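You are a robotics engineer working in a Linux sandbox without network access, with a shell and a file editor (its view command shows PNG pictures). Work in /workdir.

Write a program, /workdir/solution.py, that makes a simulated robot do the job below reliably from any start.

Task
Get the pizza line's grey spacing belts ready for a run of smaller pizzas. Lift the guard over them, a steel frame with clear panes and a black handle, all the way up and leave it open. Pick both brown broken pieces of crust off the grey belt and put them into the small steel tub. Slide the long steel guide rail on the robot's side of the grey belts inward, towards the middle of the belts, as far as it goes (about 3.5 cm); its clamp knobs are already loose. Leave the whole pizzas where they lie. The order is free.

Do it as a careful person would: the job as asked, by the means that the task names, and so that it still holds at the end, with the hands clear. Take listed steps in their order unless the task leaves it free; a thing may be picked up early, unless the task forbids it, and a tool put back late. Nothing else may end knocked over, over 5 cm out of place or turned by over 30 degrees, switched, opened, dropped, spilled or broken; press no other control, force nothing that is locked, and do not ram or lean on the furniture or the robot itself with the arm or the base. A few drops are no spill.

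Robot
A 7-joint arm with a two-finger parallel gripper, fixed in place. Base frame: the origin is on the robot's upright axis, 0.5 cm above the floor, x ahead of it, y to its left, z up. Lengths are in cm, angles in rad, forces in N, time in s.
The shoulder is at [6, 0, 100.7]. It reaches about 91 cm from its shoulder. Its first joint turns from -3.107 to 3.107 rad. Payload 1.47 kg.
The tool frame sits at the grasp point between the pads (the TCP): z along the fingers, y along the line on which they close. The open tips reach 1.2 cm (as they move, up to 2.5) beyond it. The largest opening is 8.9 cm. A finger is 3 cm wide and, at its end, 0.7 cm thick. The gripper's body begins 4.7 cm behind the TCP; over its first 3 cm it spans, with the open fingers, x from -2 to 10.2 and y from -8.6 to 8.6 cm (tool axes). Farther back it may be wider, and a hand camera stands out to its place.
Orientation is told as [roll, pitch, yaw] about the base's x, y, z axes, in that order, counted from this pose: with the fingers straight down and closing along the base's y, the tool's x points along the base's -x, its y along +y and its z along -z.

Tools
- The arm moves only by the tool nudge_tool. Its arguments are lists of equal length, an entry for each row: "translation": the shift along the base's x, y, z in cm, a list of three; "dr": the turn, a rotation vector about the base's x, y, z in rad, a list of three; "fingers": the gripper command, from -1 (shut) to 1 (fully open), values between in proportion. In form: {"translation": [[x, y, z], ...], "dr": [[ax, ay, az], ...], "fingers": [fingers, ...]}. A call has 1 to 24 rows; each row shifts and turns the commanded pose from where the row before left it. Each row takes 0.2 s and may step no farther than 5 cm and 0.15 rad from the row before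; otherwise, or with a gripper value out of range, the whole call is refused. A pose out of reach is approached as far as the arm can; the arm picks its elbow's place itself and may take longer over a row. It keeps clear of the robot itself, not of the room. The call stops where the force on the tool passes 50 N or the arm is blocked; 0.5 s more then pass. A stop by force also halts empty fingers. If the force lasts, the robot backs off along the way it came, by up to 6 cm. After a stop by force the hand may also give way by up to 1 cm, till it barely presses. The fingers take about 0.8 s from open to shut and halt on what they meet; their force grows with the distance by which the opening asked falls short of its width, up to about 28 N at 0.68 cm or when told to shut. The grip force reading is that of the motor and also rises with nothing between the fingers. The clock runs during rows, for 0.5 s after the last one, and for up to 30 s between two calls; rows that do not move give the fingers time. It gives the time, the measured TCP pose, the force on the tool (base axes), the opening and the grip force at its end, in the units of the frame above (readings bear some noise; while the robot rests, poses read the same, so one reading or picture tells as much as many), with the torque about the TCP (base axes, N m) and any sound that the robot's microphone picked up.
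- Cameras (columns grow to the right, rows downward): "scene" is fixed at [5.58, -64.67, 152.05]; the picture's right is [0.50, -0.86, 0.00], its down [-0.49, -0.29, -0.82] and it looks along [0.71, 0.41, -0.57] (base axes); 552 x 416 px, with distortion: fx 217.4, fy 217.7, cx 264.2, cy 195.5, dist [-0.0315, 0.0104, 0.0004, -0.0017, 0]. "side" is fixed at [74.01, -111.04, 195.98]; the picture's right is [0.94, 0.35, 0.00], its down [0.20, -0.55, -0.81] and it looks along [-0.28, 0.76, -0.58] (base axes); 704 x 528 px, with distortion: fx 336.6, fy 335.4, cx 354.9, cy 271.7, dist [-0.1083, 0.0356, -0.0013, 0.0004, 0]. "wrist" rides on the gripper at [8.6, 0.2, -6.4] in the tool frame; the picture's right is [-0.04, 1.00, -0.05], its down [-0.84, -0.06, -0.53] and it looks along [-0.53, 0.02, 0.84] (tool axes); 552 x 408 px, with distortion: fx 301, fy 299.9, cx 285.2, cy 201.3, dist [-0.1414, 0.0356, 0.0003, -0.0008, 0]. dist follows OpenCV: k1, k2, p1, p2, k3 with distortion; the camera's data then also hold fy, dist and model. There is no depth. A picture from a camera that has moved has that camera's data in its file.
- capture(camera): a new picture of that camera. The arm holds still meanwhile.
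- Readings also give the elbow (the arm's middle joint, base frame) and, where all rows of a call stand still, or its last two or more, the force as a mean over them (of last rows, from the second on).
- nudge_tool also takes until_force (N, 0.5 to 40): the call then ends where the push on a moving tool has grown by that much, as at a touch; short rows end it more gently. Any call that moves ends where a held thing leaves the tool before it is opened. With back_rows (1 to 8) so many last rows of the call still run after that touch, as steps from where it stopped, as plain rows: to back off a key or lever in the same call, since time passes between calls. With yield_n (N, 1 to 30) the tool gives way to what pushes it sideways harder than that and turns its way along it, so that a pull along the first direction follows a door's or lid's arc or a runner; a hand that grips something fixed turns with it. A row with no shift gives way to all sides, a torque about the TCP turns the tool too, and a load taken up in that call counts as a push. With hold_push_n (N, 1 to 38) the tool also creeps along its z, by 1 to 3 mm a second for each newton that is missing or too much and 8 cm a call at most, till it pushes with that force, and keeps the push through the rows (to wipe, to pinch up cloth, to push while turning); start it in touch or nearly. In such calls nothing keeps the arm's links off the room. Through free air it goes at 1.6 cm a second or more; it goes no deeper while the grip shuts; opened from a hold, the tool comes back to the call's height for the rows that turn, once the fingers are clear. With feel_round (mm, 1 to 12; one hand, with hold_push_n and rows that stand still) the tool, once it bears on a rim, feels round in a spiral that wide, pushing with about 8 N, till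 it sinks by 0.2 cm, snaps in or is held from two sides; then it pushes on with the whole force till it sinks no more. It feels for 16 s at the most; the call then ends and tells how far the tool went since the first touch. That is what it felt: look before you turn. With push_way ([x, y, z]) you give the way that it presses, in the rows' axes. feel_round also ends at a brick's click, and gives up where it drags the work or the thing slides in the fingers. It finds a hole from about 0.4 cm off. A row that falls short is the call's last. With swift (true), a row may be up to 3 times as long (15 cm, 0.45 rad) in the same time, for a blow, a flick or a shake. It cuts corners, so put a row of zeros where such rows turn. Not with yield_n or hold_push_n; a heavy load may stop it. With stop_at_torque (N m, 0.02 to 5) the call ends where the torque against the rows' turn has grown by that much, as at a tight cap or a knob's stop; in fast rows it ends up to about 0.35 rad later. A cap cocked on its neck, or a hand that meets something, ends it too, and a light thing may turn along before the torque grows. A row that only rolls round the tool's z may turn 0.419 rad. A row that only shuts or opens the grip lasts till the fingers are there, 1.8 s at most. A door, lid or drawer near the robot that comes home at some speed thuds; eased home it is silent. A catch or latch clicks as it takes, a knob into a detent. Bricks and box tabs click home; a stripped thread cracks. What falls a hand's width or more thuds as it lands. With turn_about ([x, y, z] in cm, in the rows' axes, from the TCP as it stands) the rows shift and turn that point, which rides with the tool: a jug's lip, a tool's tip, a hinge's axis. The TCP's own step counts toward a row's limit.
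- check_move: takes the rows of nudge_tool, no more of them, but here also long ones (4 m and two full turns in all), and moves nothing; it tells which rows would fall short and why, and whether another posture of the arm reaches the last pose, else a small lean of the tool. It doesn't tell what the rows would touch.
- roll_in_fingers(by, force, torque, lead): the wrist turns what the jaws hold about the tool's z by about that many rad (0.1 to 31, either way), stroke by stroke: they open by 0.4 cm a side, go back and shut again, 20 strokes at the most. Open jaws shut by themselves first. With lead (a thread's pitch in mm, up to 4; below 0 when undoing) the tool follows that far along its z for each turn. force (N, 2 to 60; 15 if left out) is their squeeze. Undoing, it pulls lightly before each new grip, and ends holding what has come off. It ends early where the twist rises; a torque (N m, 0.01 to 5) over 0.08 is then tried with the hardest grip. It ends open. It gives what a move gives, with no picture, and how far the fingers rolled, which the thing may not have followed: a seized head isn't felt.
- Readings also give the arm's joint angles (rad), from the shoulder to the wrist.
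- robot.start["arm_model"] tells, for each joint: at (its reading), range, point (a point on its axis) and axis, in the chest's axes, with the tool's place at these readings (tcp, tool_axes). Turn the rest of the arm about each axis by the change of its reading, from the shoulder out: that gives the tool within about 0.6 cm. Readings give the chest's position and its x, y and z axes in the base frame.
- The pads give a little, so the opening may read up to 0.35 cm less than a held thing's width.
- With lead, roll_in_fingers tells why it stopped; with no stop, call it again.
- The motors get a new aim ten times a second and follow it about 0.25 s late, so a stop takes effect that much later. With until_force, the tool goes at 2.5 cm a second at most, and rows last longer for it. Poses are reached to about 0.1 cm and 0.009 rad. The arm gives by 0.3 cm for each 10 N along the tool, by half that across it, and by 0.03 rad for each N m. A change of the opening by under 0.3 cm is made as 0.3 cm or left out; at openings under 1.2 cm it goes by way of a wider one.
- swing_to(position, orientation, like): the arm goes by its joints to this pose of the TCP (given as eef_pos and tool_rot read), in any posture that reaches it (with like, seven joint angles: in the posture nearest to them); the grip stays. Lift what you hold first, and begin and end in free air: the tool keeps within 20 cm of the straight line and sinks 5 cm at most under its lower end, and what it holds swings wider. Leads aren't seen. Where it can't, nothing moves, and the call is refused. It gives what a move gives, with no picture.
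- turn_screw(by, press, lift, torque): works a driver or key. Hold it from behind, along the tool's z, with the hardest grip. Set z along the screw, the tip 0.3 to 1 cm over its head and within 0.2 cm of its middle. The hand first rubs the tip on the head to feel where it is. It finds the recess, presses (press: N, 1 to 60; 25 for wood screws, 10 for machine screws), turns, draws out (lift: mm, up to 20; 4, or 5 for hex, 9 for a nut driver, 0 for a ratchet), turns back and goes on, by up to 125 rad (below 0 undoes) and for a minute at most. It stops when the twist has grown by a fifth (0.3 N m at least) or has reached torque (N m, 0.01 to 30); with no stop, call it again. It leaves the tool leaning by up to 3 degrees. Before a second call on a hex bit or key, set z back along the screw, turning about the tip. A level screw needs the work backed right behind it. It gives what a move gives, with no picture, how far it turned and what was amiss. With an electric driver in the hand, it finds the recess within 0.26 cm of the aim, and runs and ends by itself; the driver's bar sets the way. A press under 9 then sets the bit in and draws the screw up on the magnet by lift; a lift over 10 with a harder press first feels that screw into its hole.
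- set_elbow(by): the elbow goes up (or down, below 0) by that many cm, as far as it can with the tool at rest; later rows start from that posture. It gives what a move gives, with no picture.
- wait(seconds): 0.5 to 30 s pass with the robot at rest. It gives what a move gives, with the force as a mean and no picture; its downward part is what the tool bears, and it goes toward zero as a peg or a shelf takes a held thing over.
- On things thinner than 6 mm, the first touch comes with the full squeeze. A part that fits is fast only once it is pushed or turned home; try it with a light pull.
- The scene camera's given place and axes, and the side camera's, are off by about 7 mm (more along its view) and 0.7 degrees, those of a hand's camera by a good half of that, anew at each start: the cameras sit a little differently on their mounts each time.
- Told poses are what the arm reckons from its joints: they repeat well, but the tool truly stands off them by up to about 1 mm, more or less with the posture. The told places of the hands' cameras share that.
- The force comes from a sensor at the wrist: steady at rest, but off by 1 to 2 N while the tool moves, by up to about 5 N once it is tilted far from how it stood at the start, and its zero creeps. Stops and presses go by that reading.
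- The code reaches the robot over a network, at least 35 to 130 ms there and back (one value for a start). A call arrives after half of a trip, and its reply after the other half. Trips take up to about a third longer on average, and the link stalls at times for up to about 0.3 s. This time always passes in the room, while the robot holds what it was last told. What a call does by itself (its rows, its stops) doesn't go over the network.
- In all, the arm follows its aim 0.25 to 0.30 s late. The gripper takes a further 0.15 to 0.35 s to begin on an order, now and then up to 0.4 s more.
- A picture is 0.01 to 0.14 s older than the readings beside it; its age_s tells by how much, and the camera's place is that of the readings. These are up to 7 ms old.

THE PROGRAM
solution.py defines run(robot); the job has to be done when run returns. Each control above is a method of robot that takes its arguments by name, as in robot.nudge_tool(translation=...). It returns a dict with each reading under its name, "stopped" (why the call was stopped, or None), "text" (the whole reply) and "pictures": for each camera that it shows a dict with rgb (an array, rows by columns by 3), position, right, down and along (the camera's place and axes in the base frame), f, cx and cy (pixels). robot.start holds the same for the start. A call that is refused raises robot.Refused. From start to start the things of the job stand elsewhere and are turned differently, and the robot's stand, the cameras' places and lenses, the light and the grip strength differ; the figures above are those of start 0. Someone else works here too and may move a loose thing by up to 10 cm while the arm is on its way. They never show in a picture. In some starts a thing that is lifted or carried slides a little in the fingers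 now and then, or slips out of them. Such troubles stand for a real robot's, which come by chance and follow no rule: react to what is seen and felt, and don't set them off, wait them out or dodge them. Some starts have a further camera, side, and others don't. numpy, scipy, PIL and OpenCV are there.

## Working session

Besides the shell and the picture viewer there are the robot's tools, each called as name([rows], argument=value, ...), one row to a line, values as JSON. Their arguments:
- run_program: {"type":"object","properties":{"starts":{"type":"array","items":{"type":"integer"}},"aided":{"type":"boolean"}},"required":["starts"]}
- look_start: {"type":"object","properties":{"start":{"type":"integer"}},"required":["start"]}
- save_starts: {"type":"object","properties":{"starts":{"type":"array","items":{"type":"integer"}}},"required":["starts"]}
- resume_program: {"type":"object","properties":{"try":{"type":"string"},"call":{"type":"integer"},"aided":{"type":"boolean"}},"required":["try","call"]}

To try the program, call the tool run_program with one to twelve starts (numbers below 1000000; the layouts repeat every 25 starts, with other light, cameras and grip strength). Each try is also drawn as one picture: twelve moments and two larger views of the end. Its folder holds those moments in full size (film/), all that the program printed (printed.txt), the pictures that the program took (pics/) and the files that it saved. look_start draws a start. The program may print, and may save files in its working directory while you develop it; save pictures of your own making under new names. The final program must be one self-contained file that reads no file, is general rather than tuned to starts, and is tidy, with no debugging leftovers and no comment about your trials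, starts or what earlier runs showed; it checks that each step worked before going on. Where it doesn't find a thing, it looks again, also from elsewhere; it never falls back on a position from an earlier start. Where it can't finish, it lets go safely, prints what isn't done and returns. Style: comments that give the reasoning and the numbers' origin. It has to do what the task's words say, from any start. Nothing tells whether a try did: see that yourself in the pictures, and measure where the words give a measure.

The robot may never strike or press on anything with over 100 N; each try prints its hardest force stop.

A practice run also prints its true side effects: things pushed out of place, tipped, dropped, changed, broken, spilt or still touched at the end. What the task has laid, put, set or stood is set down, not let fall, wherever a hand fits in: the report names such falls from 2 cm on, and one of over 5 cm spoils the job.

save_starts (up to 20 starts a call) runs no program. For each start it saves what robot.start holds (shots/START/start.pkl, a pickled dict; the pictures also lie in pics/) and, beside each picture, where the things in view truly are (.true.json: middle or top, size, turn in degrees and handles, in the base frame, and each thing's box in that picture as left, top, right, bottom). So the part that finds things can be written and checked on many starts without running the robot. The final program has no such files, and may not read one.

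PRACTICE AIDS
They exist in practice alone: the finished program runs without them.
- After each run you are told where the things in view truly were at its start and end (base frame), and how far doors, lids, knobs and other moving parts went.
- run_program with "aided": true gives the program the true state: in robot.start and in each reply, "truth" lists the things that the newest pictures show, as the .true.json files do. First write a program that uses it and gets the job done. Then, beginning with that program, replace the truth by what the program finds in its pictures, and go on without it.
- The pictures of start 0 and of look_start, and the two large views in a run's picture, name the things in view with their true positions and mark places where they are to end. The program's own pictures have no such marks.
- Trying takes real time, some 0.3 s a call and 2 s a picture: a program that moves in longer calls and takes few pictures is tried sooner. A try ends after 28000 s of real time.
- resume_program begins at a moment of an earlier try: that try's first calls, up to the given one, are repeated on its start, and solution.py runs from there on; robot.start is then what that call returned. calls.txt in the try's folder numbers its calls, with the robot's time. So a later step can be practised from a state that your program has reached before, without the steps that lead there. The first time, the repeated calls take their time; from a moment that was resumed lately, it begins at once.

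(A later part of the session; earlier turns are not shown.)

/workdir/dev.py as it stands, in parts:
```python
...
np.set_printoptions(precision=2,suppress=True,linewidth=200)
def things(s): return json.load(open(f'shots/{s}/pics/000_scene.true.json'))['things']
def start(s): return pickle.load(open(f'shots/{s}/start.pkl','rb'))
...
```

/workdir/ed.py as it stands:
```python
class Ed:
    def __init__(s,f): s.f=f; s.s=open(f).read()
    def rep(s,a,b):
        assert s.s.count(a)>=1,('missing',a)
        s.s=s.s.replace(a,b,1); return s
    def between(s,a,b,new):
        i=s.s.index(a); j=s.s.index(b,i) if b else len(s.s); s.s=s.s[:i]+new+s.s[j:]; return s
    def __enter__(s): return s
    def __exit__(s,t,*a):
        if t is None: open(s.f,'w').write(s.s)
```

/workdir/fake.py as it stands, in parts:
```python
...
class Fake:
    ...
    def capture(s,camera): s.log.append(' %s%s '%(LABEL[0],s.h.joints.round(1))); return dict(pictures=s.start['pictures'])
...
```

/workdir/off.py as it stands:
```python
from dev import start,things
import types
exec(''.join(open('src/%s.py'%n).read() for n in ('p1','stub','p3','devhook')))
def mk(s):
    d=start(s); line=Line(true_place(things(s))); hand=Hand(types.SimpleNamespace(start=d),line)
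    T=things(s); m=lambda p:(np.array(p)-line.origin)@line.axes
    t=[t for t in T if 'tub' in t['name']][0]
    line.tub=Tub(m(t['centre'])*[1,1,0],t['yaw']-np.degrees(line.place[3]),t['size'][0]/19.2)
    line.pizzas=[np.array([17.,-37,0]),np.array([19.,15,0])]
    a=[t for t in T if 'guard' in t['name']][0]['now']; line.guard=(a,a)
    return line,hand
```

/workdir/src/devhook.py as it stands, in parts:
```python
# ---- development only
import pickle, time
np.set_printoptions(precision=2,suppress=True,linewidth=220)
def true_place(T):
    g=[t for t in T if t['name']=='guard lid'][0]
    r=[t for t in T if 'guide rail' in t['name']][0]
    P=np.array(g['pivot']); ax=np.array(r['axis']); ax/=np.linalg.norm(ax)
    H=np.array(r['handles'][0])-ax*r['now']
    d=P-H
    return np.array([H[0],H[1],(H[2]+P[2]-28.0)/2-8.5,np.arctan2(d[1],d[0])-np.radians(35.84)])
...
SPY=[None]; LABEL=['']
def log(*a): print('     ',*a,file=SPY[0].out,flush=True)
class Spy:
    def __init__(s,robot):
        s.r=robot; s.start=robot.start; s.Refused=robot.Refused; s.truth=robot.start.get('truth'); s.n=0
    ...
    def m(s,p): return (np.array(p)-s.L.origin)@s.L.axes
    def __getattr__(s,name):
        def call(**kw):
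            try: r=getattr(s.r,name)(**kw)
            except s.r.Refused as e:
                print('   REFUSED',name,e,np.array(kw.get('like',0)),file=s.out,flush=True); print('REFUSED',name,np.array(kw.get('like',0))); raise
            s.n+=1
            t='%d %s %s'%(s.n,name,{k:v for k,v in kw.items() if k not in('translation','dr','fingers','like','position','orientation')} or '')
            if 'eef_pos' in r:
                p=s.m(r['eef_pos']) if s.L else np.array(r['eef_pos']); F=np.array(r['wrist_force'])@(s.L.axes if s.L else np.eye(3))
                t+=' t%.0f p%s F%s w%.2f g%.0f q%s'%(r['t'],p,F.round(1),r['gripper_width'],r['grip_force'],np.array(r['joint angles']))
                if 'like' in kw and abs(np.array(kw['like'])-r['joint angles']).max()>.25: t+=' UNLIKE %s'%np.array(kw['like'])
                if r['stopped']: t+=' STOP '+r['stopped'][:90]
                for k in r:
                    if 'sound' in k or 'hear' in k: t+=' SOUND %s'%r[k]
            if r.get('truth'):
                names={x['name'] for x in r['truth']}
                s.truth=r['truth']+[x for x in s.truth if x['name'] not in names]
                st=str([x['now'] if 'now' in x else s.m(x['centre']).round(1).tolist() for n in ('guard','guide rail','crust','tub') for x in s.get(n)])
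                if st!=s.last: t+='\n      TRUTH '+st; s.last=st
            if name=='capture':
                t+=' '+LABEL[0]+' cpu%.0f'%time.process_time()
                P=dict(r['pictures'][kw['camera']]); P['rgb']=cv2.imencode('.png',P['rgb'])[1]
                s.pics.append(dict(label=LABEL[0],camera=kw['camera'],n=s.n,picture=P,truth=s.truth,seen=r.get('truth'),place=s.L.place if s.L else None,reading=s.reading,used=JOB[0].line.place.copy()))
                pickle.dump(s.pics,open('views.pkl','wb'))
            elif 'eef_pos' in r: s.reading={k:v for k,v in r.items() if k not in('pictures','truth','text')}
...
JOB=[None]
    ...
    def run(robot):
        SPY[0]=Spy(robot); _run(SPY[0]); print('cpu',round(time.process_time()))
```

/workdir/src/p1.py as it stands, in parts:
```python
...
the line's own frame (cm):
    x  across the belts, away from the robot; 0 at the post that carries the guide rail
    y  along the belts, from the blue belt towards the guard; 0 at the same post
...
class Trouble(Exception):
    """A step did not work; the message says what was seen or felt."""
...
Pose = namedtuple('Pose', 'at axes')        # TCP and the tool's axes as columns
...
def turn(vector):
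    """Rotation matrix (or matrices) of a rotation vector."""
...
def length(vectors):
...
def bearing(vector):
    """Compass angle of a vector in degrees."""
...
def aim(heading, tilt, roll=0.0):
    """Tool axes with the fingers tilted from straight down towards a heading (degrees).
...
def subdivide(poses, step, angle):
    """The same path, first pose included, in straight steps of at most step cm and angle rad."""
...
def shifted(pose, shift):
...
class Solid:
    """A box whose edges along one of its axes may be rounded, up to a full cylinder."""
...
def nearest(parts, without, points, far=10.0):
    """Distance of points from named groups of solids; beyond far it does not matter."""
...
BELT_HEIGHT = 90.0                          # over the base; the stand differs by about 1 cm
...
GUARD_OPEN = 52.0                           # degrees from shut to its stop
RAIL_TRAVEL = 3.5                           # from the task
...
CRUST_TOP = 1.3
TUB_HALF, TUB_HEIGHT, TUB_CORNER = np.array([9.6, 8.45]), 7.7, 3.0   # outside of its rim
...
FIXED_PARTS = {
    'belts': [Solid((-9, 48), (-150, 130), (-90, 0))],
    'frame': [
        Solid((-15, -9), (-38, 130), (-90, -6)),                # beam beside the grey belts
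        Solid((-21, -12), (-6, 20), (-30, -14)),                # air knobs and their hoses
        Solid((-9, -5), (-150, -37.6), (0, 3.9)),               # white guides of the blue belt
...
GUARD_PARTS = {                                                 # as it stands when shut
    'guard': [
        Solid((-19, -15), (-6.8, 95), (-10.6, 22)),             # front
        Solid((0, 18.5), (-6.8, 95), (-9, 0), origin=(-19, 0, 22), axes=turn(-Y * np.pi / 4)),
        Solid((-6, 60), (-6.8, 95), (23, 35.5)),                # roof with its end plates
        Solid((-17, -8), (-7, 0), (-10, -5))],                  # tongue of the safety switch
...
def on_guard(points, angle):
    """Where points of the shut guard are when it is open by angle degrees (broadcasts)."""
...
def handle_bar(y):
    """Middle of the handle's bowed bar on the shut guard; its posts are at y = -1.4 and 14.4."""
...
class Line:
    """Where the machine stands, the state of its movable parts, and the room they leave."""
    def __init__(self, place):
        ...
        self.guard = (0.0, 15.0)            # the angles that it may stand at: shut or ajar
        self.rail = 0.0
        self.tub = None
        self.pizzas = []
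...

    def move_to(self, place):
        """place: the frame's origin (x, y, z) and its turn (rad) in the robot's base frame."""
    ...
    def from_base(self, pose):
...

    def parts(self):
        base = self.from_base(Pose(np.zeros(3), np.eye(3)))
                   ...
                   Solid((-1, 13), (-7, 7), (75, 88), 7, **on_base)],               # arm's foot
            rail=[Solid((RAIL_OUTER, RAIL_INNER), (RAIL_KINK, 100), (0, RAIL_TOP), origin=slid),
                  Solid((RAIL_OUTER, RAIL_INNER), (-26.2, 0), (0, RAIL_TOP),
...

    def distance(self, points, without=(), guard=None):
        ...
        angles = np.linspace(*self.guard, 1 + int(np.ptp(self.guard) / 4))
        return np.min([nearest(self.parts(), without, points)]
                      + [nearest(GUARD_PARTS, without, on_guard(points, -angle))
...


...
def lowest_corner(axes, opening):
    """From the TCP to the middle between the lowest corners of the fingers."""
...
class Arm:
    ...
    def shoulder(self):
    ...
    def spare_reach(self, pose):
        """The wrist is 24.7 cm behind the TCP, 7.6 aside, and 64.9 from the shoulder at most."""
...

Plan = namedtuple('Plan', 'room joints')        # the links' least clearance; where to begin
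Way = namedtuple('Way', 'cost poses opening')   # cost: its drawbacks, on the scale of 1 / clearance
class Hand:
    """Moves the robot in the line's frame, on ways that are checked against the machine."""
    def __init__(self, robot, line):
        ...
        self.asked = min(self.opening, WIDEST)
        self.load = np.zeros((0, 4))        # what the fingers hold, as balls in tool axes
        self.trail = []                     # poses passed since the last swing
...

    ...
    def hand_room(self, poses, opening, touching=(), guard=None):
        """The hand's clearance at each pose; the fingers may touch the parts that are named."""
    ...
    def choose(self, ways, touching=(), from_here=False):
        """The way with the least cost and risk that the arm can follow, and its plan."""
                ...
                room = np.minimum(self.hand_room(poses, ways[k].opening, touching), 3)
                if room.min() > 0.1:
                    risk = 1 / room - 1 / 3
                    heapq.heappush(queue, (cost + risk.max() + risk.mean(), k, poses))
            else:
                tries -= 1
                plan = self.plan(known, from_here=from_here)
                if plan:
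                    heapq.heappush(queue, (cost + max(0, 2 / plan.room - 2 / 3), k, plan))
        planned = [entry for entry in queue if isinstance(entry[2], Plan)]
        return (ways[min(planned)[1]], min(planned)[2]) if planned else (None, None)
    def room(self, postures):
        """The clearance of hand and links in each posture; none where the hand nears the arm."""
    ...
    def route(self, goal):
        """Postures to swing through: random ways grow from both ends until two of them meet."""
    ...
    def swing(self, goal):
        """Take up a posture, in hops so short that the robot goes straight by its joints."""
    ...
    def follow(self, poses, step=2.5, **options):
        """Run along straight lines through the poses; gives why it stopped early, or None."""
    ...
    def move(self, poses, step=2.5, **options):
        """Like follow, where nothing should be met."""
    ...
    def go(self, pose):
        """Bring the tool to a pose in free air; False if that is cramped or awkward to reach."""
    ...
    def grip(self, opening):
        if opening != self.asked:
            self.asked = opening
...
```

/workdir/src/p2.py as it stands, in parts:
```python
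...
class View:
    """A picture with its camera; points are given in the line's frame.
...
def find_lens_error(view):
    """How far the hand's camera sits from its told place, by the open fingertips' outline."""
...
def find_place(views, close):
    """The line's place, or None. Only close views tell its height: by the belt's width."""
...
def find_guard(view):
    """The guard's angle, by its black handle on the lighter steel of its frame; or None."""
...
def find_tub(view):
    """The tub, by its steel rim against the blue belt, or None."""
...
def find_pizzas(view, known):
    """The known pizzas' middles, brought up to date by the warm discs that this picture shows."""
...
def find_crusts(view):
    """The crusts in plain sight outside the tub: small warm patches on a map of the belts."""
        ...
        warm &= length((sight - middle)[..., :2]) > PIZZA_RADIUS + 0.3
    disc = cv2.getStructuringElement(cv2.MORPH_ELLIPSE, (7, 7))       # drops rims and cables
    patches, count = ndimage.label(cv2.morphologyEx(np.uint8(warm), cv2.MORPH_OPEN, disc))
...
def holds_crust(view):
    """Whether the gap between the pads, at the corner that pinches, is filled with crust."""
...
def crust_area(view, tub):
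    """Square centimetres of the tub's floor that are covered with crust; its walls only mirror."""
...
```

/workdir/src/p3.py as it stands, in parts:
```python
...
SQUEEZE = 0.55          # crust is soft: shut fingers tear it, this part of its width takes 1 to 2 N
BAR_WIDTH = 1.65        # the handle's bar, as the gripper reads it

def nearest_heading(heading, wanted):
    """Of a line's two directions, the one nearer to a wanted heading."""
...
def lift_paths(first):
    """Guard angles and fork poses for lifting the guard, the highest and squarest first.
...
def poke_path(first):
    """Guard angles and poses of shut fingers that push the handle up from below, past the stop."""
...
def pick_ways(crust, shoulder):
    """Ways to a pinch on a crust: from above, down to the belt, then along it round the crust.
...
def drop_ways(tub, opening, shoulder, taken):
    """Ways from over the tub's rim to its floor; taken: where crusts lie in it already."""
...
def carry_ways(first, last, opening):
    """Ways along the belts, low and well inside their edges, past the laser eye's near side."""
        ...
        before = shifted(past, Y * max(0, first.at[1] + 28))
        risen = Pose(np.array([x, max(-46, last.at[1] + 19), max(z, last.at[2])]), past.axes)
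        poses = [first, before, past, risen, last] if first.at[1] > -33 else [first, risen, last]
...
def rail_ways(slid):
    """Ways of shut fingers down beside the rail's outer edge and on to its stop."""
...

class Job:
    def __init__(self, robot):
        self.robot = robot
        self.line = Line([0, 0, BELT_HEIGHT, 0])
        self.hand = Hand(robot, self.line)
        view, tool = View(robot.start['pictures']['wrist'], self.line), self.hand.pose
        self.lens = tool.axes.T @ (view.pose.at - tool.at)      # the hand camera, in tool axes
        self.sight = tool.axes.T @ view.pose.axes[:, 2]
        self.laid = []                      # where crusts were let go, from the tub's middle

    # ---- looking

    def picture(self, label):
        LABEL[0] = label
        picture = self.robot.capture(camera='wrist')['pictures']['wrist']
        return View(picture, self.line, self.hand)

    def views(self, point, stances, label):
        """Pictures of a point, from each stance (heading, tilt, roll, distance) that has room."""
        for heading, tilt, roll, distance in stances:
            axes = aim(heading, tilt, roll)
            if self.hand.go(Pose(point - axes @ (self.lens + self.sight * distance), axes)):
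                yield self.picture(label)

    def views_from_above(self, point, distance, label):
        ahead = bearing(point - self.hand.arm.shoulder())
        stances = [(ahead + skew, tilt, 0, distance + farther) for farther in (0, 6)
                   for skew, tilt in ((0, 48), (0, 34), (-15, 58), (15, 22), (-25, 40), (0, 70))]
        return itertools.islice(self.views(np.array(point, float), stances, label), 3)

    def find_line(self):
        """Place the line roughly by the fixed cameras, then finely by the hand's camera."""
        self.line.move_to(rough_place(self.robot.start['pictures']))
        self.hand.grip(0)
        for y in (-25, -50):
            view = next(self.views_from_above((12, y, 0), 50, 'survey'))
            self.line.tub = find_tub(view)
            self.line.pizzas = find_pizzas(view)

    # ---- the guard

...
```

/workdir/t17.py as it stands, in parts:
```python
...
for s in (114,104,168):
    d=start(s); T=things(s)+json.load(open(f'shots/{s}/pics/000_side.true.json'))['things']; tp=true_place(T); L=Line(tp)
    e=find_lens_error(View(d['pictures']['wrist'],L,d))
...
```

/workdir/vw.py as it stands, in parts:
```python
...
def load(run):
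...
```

```bash
cd /workdir && python3 - <<'E'
import json,glob
A=[];Rr=[]
for d in glob.glob('shots/*'):
    T=json.load(open(d+'/pics/000_scene.true.json'))['things']+json.load(open(d+'/pics/000_side.true.json'))['things']
    A.append([t for t in T if t['name']=='guard lid'][0]['now']); Rr.append([t for t in T if 'guide rail' in t['name']][0]['now'])
print(sorted(set(A)),set(Rr), sum(a>0.5 for a in A),len(A))
from ed import Ed
with Ed('/workdir/src/p1.py') as e:
    e.rep("        self.rail = 0.0\n","        self.doubt = 0.0                    # how far the place may be off\n        self.rail = 0.0\n")
    e.between('    def parts(self):',"            rail=[Solid(",'''    def stand(self):
        base = self.from_base(Pose(np.zeros(3), np.eye(3)))
        on_base = dict(origin=base.at, axes=base.axes)
        return {'stand': [Solid((-13.5, -5.5), (12.5, 20.5), (70, 150), 4, **on_base),  # mast
                          Solid((-16, 2), (6, 27), (148, 162), **on_base),              # its head
                          Solid((-18, 24), (-20, 24), (0, 75), **on_base),              # plate
                          Solid((-1, 13), (-7, 7), (75, 88), 7, **on_base)]}            # arm's foot

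    def parts(self):
        slid = X * self.rail
        parts = dict(
            FIXED_PARTS,
''')
    e.between("        return np.min([nearest(self.parts(), without, points)]","\n\n# -----",'''        machine = [nearest(self.parts(), without, points)]
        machine += [nearest(GUARD_PARTS, without, on_guard(points, -angle))
                    for angle in (angles if guard is None else [guard])]
        return np.minimum(np.min(machine, axis=0) - self.doubt, nearest(self.stand(), (), points))
''')
    e.rep('''                if room.min() > 0.1:
                    risk = 1 / room - 1 / 3
''','''                if room.min() > (min(0.1, room[0] - 0.05) if from_here else 0.1):
                    risk = 1 / np.maximum(room, 0.1) - 1 / 3
''')
    e.rep('''                plan = self.plan(known, from_here=from_here)
                if plan:
                    heapq.heappush(queue, (cost + max(0, 2 / plan.room - 2 / 3), k, plan))
''','''                plan = self.plan(known, from_here=from_here)
                if plan:
                    heapq.heappush(queue, (cost + max(0, 2 / plan.room - 2 / 3), k, plan))
''')
with Ed('/workdir/src/p2.py') as e:
    e.rep("    disc = cv2.getStr","    if line.tub:\n        warm &= length(points - line.tub.at) > TUB_HALF[1] - 1\n    disc = cv2.getStr")
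with Ed('/workdir/src/p3.py') as e:
    e.between('class Job:',None,'''class Job:
    def __init__(self, robot):
        self.robot = robot
        self.line = Line([0, 0, BELT_HEIGHT, 0])
        self.hand = Hand(robot, self.line)
        view, tool = View(robot.start['pictures']['wrist'], self.line, robot.start), self.hand.pose
        self.lens = tool.axes.T @ (view.pose.at - tool.at)      # the hand's camera, in tool axes
        self.sight = tool.axes.T @ view.pose.axes[:, 2]
        self.lens_error = find_lens_error(view)
        self.laid = []                      # where crusts were let go, from the tub's middle
        self.in_tub, self.covered = 0, 0.0  # the crusts in it, and the area they were seen to cover

    # ---- looking

    def picture(self):
        picture = self.robot.capture(camera='wrist')['pictures']['wrist']
        if self.lens_error is None and self.hand.opening > 4:
            self.lens_error = find_lens_error(View(picture, self.line, self.hand.reading))
        return View(picture, self.line, self.hand.reading, self.lens_error)

    def views(self, point, stances):
        """Pictures of a point, from each stance (heading, tilt, roll, distance) that has room."""
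        for heading, tilt, roll, distance in stances:
            axes = aim(heading, tilt, roll)
            if self.hand.go(Pose(point - axes @ (self.lens + self.sight * distance), axes)):
                yield self.picture()

    def views_from_above(self, point, distance):
        """Up to three pictures of a place on the belts, each taken only when it is asked for."""
        ahead = bearing(point - self.hand.arm.shoulder())
        stances = [(ahead + skew, tilt, 0, distance + farther) for farther in (0, 6)
                   for skew, tilt in ((0, 48), (0, 34), (-15, 58), (15, 22), (-25, 40), (0, 70))]
        return itertools.islice(self.views(np.array(point, float), stances), 3)

    def find_line(self):
        """Place the line roughly by the fixed cameras, then finely by the hand's camera."""
        hand, line = self.hand, self.line
        views = [View(picture, line) for camera, picture in self.robot.start['pictures'].items()
                 if camera != 'wrist']
        rough = find_place(views, close=False)
        for angle in (0, -0.8, -0.8, 2.4):  # failing that, look round by turning the hand in place
            if rough is None:
                hand.move([Pose(hand.pose.at, turn(Z * angle) @ hand.pose.axes)], until_force=5)
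                views.append(self.picture())
                rough = find_place(views, close=False)
        if rough is None:
            raise Trouble('the blue belt is not to be seen')
        line.move_to(rough)
        line.doubt, views = 4.0, []         # a fixed camera's 0.7 degrees, twice over, at 1.5 m
        if self.lens_error is not None:
            hand.grip(0)                    # shut fingers hide less
        for y in (-50, -28, -62, -40):
            for view in itertools.islice(self.views_from_above((12, y, 0), 50), 1):
                views.append(view)
                place = find_place(views, close=True)
                if place is not None and length(place - rough) < 12:
                    line.move_to(place)
                    line.doubt = 0.0
                    line.tub = line.tub or find_tub(view)
                    line.pizzas = find_pizzas(view, line.pizzas)
                    if len(views) > 1:
                        return
        raise Trouble('the blue belt is not clear from close by')

    # ---- the guard

    def see_guard(self, likely):
        """The guard's angle, by its handle; it is looked for first where it is likely to be."""
        for angle in sorted((4, 20, 35, 50), key=lambda angle: abs(angle - likely)):
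            tilt = np.interp(angle, [4, 50], [70, 115])
            stances = [(heading, tilt + more, -90, 27) for more in (0, -18, 18)
                       for heading in (45, 25, 5, 65, -15)]
            for view in itertools.islice(self.views(on_guard(handle_bar(1.0), angle), stances), 3):
                seen = find_guard(view)
                if seen is not None:
                    self.line.guard = (seen, seen)
                    return seen
        raise Trouble("the guard's handle is not to be seen")

    def open_guard(self):
        angle = self.see_guard(self.line.guard[0])
        if angle < 40:
            self.lift_guard(angle)
            angle = self.see_guard(GUARD_OPEN)
        short = 1.0                         # degrees: 1.6 cm at the handle, as well as it is seen
        if 40 <= angle < GUARD_OPEN - short:
            short = 2.5 if self.push_guard_home(angle) else short
            angle = self.see_guard(GUARD_OPEN)
        if angle < GUARD_OPEN - short:
            raise Trouble(f'the guard stands at {angle:.0f} of {GUARD_OPEN:.0f} degrees')

    def lift_guard(self, angle):
        hand = self.hand
        lifts = [(hand.plan(poses, angles), angles, poses) for angles, poses in lift_paths(angle)
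                 if hand.arm.spare_reach(poses[-1]) > 0.5]
        lifts = [lift for lift in lifts if lift[0]]
        if not lifts:
            raise Trouble("the guard's handle is out of reach")
        plan, angles, poses = max(lifts, key=lambda lift: lift[1][-1] + 2 * min(lift[0].room, 2.5))
        hand.swing(plan.joints)
        hand.grip(5.0)
        hand.move(poses[:5], until_force=6)
        try:
            hand.grip(0)
            if not BAR_WIDTH - 0.6 < hand.opening < BAR_WIDTH + 2.4:    # off centre, one pad halts
                raise Trouble(f'the fingers shut to {hand.opening:.1f} cm at the handle')
            hand.grip(hand.opening + FORK_PLAY)
            hand.move(poses[5:8], until_force=40)
            hand.grip(BAR_WIDTH + FORK_PLAY)
            hand.move(poses[8:-4], step=2.0)
            hand.follow(poses[-4:], until_force=25)                     # the stop may come first
        finally:
            reached = angles[np.argmin([length(pose.at - hand.pose.at) for pose in poses])]
            self.line.guard = (angle if reached < 40 else reached, GUARD_OPEN if reached > 30 else reached)
            hand.grip(max(hand.asked, BAR_WIDTH + FORK_PLAY))
            hand.follow([shifted(hand.pose, -hand.pose.axes[:, 2] * 10)])

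    def push_guard_home(self, angle):
        """Push the handle up with shut fingers, which reach farther; True if the stop is felt."""
        hand = self.hand
        angles, poses = poke_path(angle)
        plan = hand.plan(poses, np.minimum(angles, GUARD_OPEN))
        if not plan:
            raise Trouble("the guard's stop is out of reach")
        hand.grip(0)
        hand.swing(plan.joints)
        stopped = hand.follow(poses, step=0.4, until_force=25)
        self.line.guard = (angle, GUARD_OPEN)
        hand.move([shifted(hand.pose, -hand.pose.axes[:, 2] * 10)])
        return bool(stopped)

    # ---- the crusts

    def see_crusts(self):
        """The crusts on the grey belt or, while one is missing, wherever it may have fallen."""
        places = [self.views_from_above((x, y, 0), 33) for x, y in
                  ((9, -14), (10, -36), (6, -60), (10, -80), (24, -60), (22, -14))]
        for views in places * 3:
            for view in itertools.islice(views, 1):
                self.line.pizzas = find_pizzas(view, self.line.pizzas)
                crusts = find_crusts(view)
                if crusts or self.in_tub >= CRUSTS:
                    return crusts
        return []

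    def see_tub(self):
        """Find the tub, first where it was last seen; gives the picture that shows it."""
        points = [self.line.tub.at - 3 * X] if self.line.tub else []
        for point, distance in zip(points + [(12, -60, 0), (12, -78, 0)], (38, 50, 50)):
            for view in self.views_from_above(point, distance):
                tub = find_tub(view)
                if tub:
                    self.line.tub = tub
                    return view
        raise Trouble('the tub is not to be seen')

    def check_tub(self, laid):
        """Count one more crust in the tub if more of its floor is covered than before.

        A crust covers 10 to 15 square cm. One that was laid there may hide the other beneath it.
        """
        covered = crust_area(self.see_tub())
        self.in_tub += bool(covered > max(5, self.covered + (-2 if laid else 4)))
        self.covered = covered

    def clear_crusts(self):
        failures = 0
        while failures < 6:
            crusts = sorted(self.see_crusts(), key=lambda crust: crust.at[0])
            if not crusts:
                break
            crust = crusts.pop(failures // 2 % len(crusts))     # the nearest, unless it resists
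            self.line.crusts = crusts
            if not self.line.tub:
                self.see_tub()
            try:
                self.pick(*self.approach(crust))
                self.put_in_tub()
                self.check_tub(laid=True)
            except Trouble as trouble:
                print(f'Trying again: {trouble}.')
                failures += 1
                self.back_out()
                self.check_tub(laid=False)
        if failures == 6 or self.in_tub < CRUSTS:
            raise Trouble(f'{self.in_tub} of {CRUSTS} are seen in the tub')

    def approach(self, crust):
        """Open the fingers over a crust and look again from there; the crust and the way to it."""
        hand = self.hand
        for _ in range(3):
            under = 'pizza' if crust.at[2] else 'belts'
            way, plan = hand.choose(pick_ways(crust, hand.arm.shoulder()), (under,))
            if way is None:
                raise Trouble('a crust lies where the fingers cannot get at it')
            hand.swing(plan.joints)
            hand.grip(way.opening)
            before, crusts = crust, find_crusts(self.picture())
            if not crusts:
                break
            crust, *self.line.crusts = sorted(crusts, key=lambda seen: length(seen.at - before.at))
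            turned = nearest_heading(crust.heading, before.heading) - before.heading
            if length(crust.at - before.at) < 0.8 and abs(turned) < 20:
                return crust, [shifted(pose, crust.at - before.at) for pose in way.poses]
        raise Trouble('the crust is no longer where it was seen')

    def pick(self, crust, poses):
        hand, (above, low, pinch) = self.hand, poses
        middle = (crust.at + Z * CRUST_TOP / 2 - pinch.at) @ pinch.axes
        hand.move([above, shifted(low, Z * 1.3)], until_force=3)
        touched = hand.follow([shifted(low, -Z * 1.5)], step=0.12, until_force=1.5)
        felt = (hand.pose.at + lowest_corner(hand.pose.axes, hand.opening) - crust.at) * Z
        log('felt', felt, 'slide', pinch.at - low.at, 'tilt', np.degrees(np.arccos(-pinch.axes[2, 2])), crust)
        if not touched or felt[2] > 1:
            raise Trouble('the belt is not felt where it was seen')
        above, low, pinch = (shifted(pose, felt) for pose in poses)
        hand.move([low])
        hand.move([pinch], step=0.4, until_force=5)
        hand.grip(SQUEEZE * crust.width)
        # The crust may swivel about the pinch, so it is given the room of a whole circle.
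        circle = turn(np.outer(np.arange(12) * np.pi / 6, Y)) @ X * (crust.length / 2 - 1.2)
        hand.load = np.c_[middle + circle, np.ones(12)]
        hand.move([shifted(pinch, Z * 0.25), shifted(low, Z * 0.25), above], step=0.6,
                  until_force=10)
        self.check_hold()

    def check_hold(self):
        """The crust is too soft and light to be felt, so look; gives the picture."""
        view = self.picture()
        if not holds_crust(view):
            self.hand.load = NO_LOAD
            raise Trouble('the crust is not between the fingers')
        return view

    def carry(self, goal, posture):
        """Take the crust to a pose: along the belts, or by a swing if the wrist must unwind."""
        hand = self.hand
        way, _ = hand.choose(carry_ways(hand.pose, goal, hand.opening), from_here=True)
        log('carry', way and way.cost)
        if way:
            hand.move(way.poses[1:], step=2.0)
        if not way or not hand.plan(subdivide([goal, shifted(goal, -Z * 10)], 1, 1), from_here=True):
            hand.swing(posture)

    def put_in_tub(self):
        hand, line = self.hand, self.line
        opening = hand.opening / SQUEEZE + 1
        for _ in range(4):
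            tub, taken = line.tub, [line.tub.at + spot for spot in self.laid]
            way, plan = hand.choose(drop_ways(tub, opening, hand.arm.shoulder(), taken), ('belts',))
            if way is None:
                raise Trouble('the tub is out of reach')
            over, low = way.poses
            log('drop', way.cost, low.at - line.tub.at, np.degrees(np.arccos(-low.axes[2, 2])), plan.room)
            self.carry(over, plan.joints)
            line.tub = find_tub(self.check_hold())      # it may have been moved meanwhile
            if line.tub is None:
                self.see_tub()
            elif (length(line.tub.at - tub.at) < 0.8
                  and abs(nearest_heading(line.tub.heading, tub.heading) - tub.heading) < 8):
                break
        else:
            raise Trouble('the tub is seen somewhere else each time')
        over, low = (shifted(pose, line.tub.at - tub.at) for pose in way.poses)
        if not hand.follow([over, shifted(low, Z * 1.5)], until_force=3):
            hand.follow([shifted(low, -Z * 0.7)], step=0.15, until_force=1.5)
        log('let go', hand.pose.at - low.at, hand.opening)
        if hand.pose.at[2] > low.at[2] + 2 * CRUST_TOP:
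            hand.move([over])
            raise Trouble("the hand was stopped above the tub's floor")
        self.check_hold()
        self.laid.append(hand.pose.at + hand.pose.axes @ hand.load[:, :3].mean(axis=0) - line.tub.at)
        hand.grip(opening)
        hand.load = NO_LOAD
        hand.move([over], step=1.2)

    # ---- the rail

    def slide_rail(self):
        hand, line = self.hand, self.line
        way, plan = hand.choose(rail_ways(line.rail), ('rail',))
        if way is None:
            raise Trouble('the rail is out of reach')
        above, beside, home = way.poses
        beyond = shifted(home, X * 2)
        hand.grip(0)
        hand.swing(plan.joints)
        hand.move([beside], until_force=4)

        def push(force):
            if not hand.follow([beyond], step=0.15, until_force=force):
                raise Trouble('the rail or its stop is not felt')
            return hand.pose.at[0]

        out = push(2) - line.rail
        for force in (16, 28, 40):          # push no harder than it takes to reach the stop
            push(force)
            hand.move([shifted(hand.pose, -X)])
            line.rail = push(2) - out       # a light touch tells where it stays by itself
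            log('rail', force, line.rail, hand.pose.at[0] - home.at[0])
            if line.rail > RAIL_TRAVEL - 0.3:
                break
        hand.move([shifted(hand.pose, -X * 2.5), above])
        if line.rail < RAIL_TRAVEL - 0.7:
            raise Trouble(f'the rail went only {line.rail:.1f} cm')

    # ---- after trouble

    def back_out(self):
        """Set down what is held, then go back the way the hand came until it has room again."""
        hand = self.hand
        if len(hand.load):
            hand.follow([shifted(hand.pose, -Z * hand.pose.at[2])], step=0.4, until_force=2)
            hand.grip(hand.opening / SQUEEZE + 1)
            hand.load = NO_LOAD
        for pose in hand.trail[::-1]:
            if hand.hand_room([hand.pose], hand.opening)[0] > 2:
                break
            hand.follow([pose], until_force=15)

    def attempt(self, step, tries):
        """Run a step until its checks pass; gives the last trouble if they never do."""
        for _ in range(tries):
            try:
                return step()
            except (Trouble, self.robot.Refused) as error:
                trouble = error
                log('TROUBLE', error)
                self.back_out()
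        return trouble


def run(robot):
    job = Job(robot)
    trouble = job.attempt(job.find_line, 2)
    if trouble:
        print(f'Nothing is done: {trouble}.')
        return
    # The guard comes first to make room for the hand, and the rail after the crusts for the same
    # reason. The last look at the guard shows that it has stayed up, and leaves the hand clear.
    job.attempt(job.open_guard, 3)
    for part, step in (('putting the crusts into the tub', job.clear_crusts),
                       ('sliding the rail in', job.slide_rail),
                       ('opening the guard', job.open_guard)):
        trouble = job.attempt(step, 2)
        if trouble:
            print(f'Not done: {part}; {trouble}.')
''')
    e.rep("BAR_WIDTH = 1.65 ","CRUSTS = 2              # from the task\nFORK_PLAY = 0.9         # lets the bar roll and slide between the fingers\nBAR_WIDTH = 1.65 ")
    e.rep("max(-46, last.at[1] + 19)","-43.0")
with Ed('/workdir/src/p1.py') as e:
    e.rep("self.load = np.zeros((0, 4))        #","self.load = NO_LOAD                 #")
    e.rep("Plan = namedtuple('Plan'","NO_LOAD = np.zeros((0, 4))\nPlan = namedtuple('Plan'")
    e.rep("        if opening != self.asked:","        if abs(opening - self.asked) > 0.3:         # the gripper makes no smaller change")
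with Ed('/workdir/src/devhook.py') as e:
    e.rep("                t+=' '+LABEL[0]","""                fs=[f.name for f in traceback.extract_stack()]
                LABEL[0]=[l for f,l in (('find_line','survey'),('see_guard','guard'),('see_crusts','crusts'),('see_tub','tubcheck'),('approach','close'),('pick','held'),('put_in_tub','overtub'),('call','other')) if f in fs][0]
                t+=' '+LABEL[0]""")
    e.rep("import pickle, time","import pickle, time, traceback")
    e.rep("def log(*a): print('     ',*a,file=SPY[0].out,flush=True)","def log(*a):\n    if SPY[0]: print('     ',*a,file=SPY[0].out,flush=True)\n    if a[0]=='TROUBLE': print(*a)")
    e.rep("print('cpu',round(time.process_time()))","""print('cpu',round(time.process_time()),'t',SPY[0].reading['t'],'calls',SPY[0].n)
        if SPY[0].L: print('place error',SPY[0].m(JOB[0].line.origin),round(np.degrees((JOB[0].line.place[3]-SPY[0].L.place[3]+np.pi)%(2*np.pi)-np.pi),2))""")
E
cat > mk.sh <<'E'
cat src/p1.py src/p2.py src/p3.py src/devhook.py $1 > solution.py; python3 -m py_compile solution.py
E
sh mk.sh; sed -i "s/('p1','stub','p3','devhook')/('p1','p2','p3','devhook')/" off.py
cat > t22.py <<'E'
# offline: can the first survey pose be reached with the doubt margin, in all layouts and with place errors
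from off import *
import types
class F:
    class Refused(Exception): pass
    def __init__(s,d): s.start=d
for s in range(25):
    d=start(s); tp=true_place(things(s)); out=[]
    for dx,dy in ((0,0),(-3,-3),(3,3)):
        f=F(d); job=Job(f); job.line.move_to(tp+np.r_[turn(Z*tp[3])@[dx,dy,0],0]); job.line.doubt=4; h=job.hand
        h.reading=dict(d,gripper_width=0); TL,TH=mk(s); TH.reading=h.reading
        def sw(goal):
            c=[h.joints,*h.route(goal)]; P=np.vstack([np.linspace(a,b,30) for a,b in zip(c,c[1:])]); r=TH.room(P); out.append('%d corners room %.1f (start %.1f)'%(len(c)-1,r.min(),r[0]))
        h.swing=sw; job.picture=lambda:1; t0=time.time()
        try: next(job.views_from_above((12,-50,0),50))
        except Exception as e: out.append(repr(e))
        out.append('%.1fs |'%(time.time()-t0))
    print(s,*out)
E
OMP_NUM_THREADS=1 python3 t22.py
```

```text
[-0.0, 6.3, 6.4, 6.6, 6.7, 7.5, 7.9, 8.1, 8.7, 9.0, 9.6, 10.2, 10.4] {0.0} 35 65
0 StopIteration() 0.0s | StopIteration() 0.0s | StopIteration() 0.0s |
1 StopIteration() 0.0s | StopIteration() 0.0s | StopIteration() 0.0s |
2 StopIteration() 0.0s | StopIteration() 0.0s | StopIteration() 0.0s |
3 StopIteration() 0.0s | StopIteration() 0.0s | StopIteration() 0.0s |
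4 StopIteration() 0.0s | StopIteration() 0.0s | StopIteration() 0.0s |
5 StopIteration() 0.0s | StopIteration() 0.0s | StopIteration() 0.0s |
6 StopIteration() 0.0s | StopIteration() 0.0s | StopIteration() 0.0s |
7 StopIteration() 0.0s | StopIteration() 0.0s | StopIteration() 0.0s |
8 StopIteration() 0.0s | StopIteration() 0.0s | StopIteration() 0.0s |
9 StopIteration() 0.0s | StopIteration() 0.0s | StopIteration() 0.0s |
10 StopIteration() 0.0s | StopIteration() 0.0s | StopIteration() 0.0s |
11 StopIteration() 0.0s | StopIteration() 0.0s | StopIteration() 0.0s |
12 StopIteration() 0.0s | StopIteration() 0.0s | StopIteration() 0.0s |
13 StopIteration() 0.0s | StopIteration() 0.0s | StopIteration() 0.0s |
14 StopIteration() 0.0s | StopIteration() 0.0s | StopIteration() 0.0s |
15 StopIteration() 0.0s | StopIteration() 0.0s | StopIteration() 0.0s |
16 StopIteration() 0.0s | StopIteration() 0.0s | StopIteration() 0.0s |
17 StopIteration() 0.0s | StopIteration() 0.0s | StopIteration() 0.0s |
18 StopIteration() 0.0s | StopIteration() 0.0s | StopIteration() 0.0s |
19 StopIteration() 0.0s | StopIteration() 0.0s | StopIteration() 0.0s |
20 StopIteration() 0.0s | StopIteration() 0.0s | StopIteration() 0.0s |
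21 StopIteration() 0.0s | StopIteration() 0.0s | StopIteration() 0.0s |
22 StopIteration() 0.0s | StopIteration() 0.0s | StopIteration() 0.0s |
23 StopIteration() 0.0s | StopIteration() 0.0s | StopIteration() 0.0s |
24 StopIteration() 0.0s | StopIteration() 0.0s | StopIteration() 0.0s |
```

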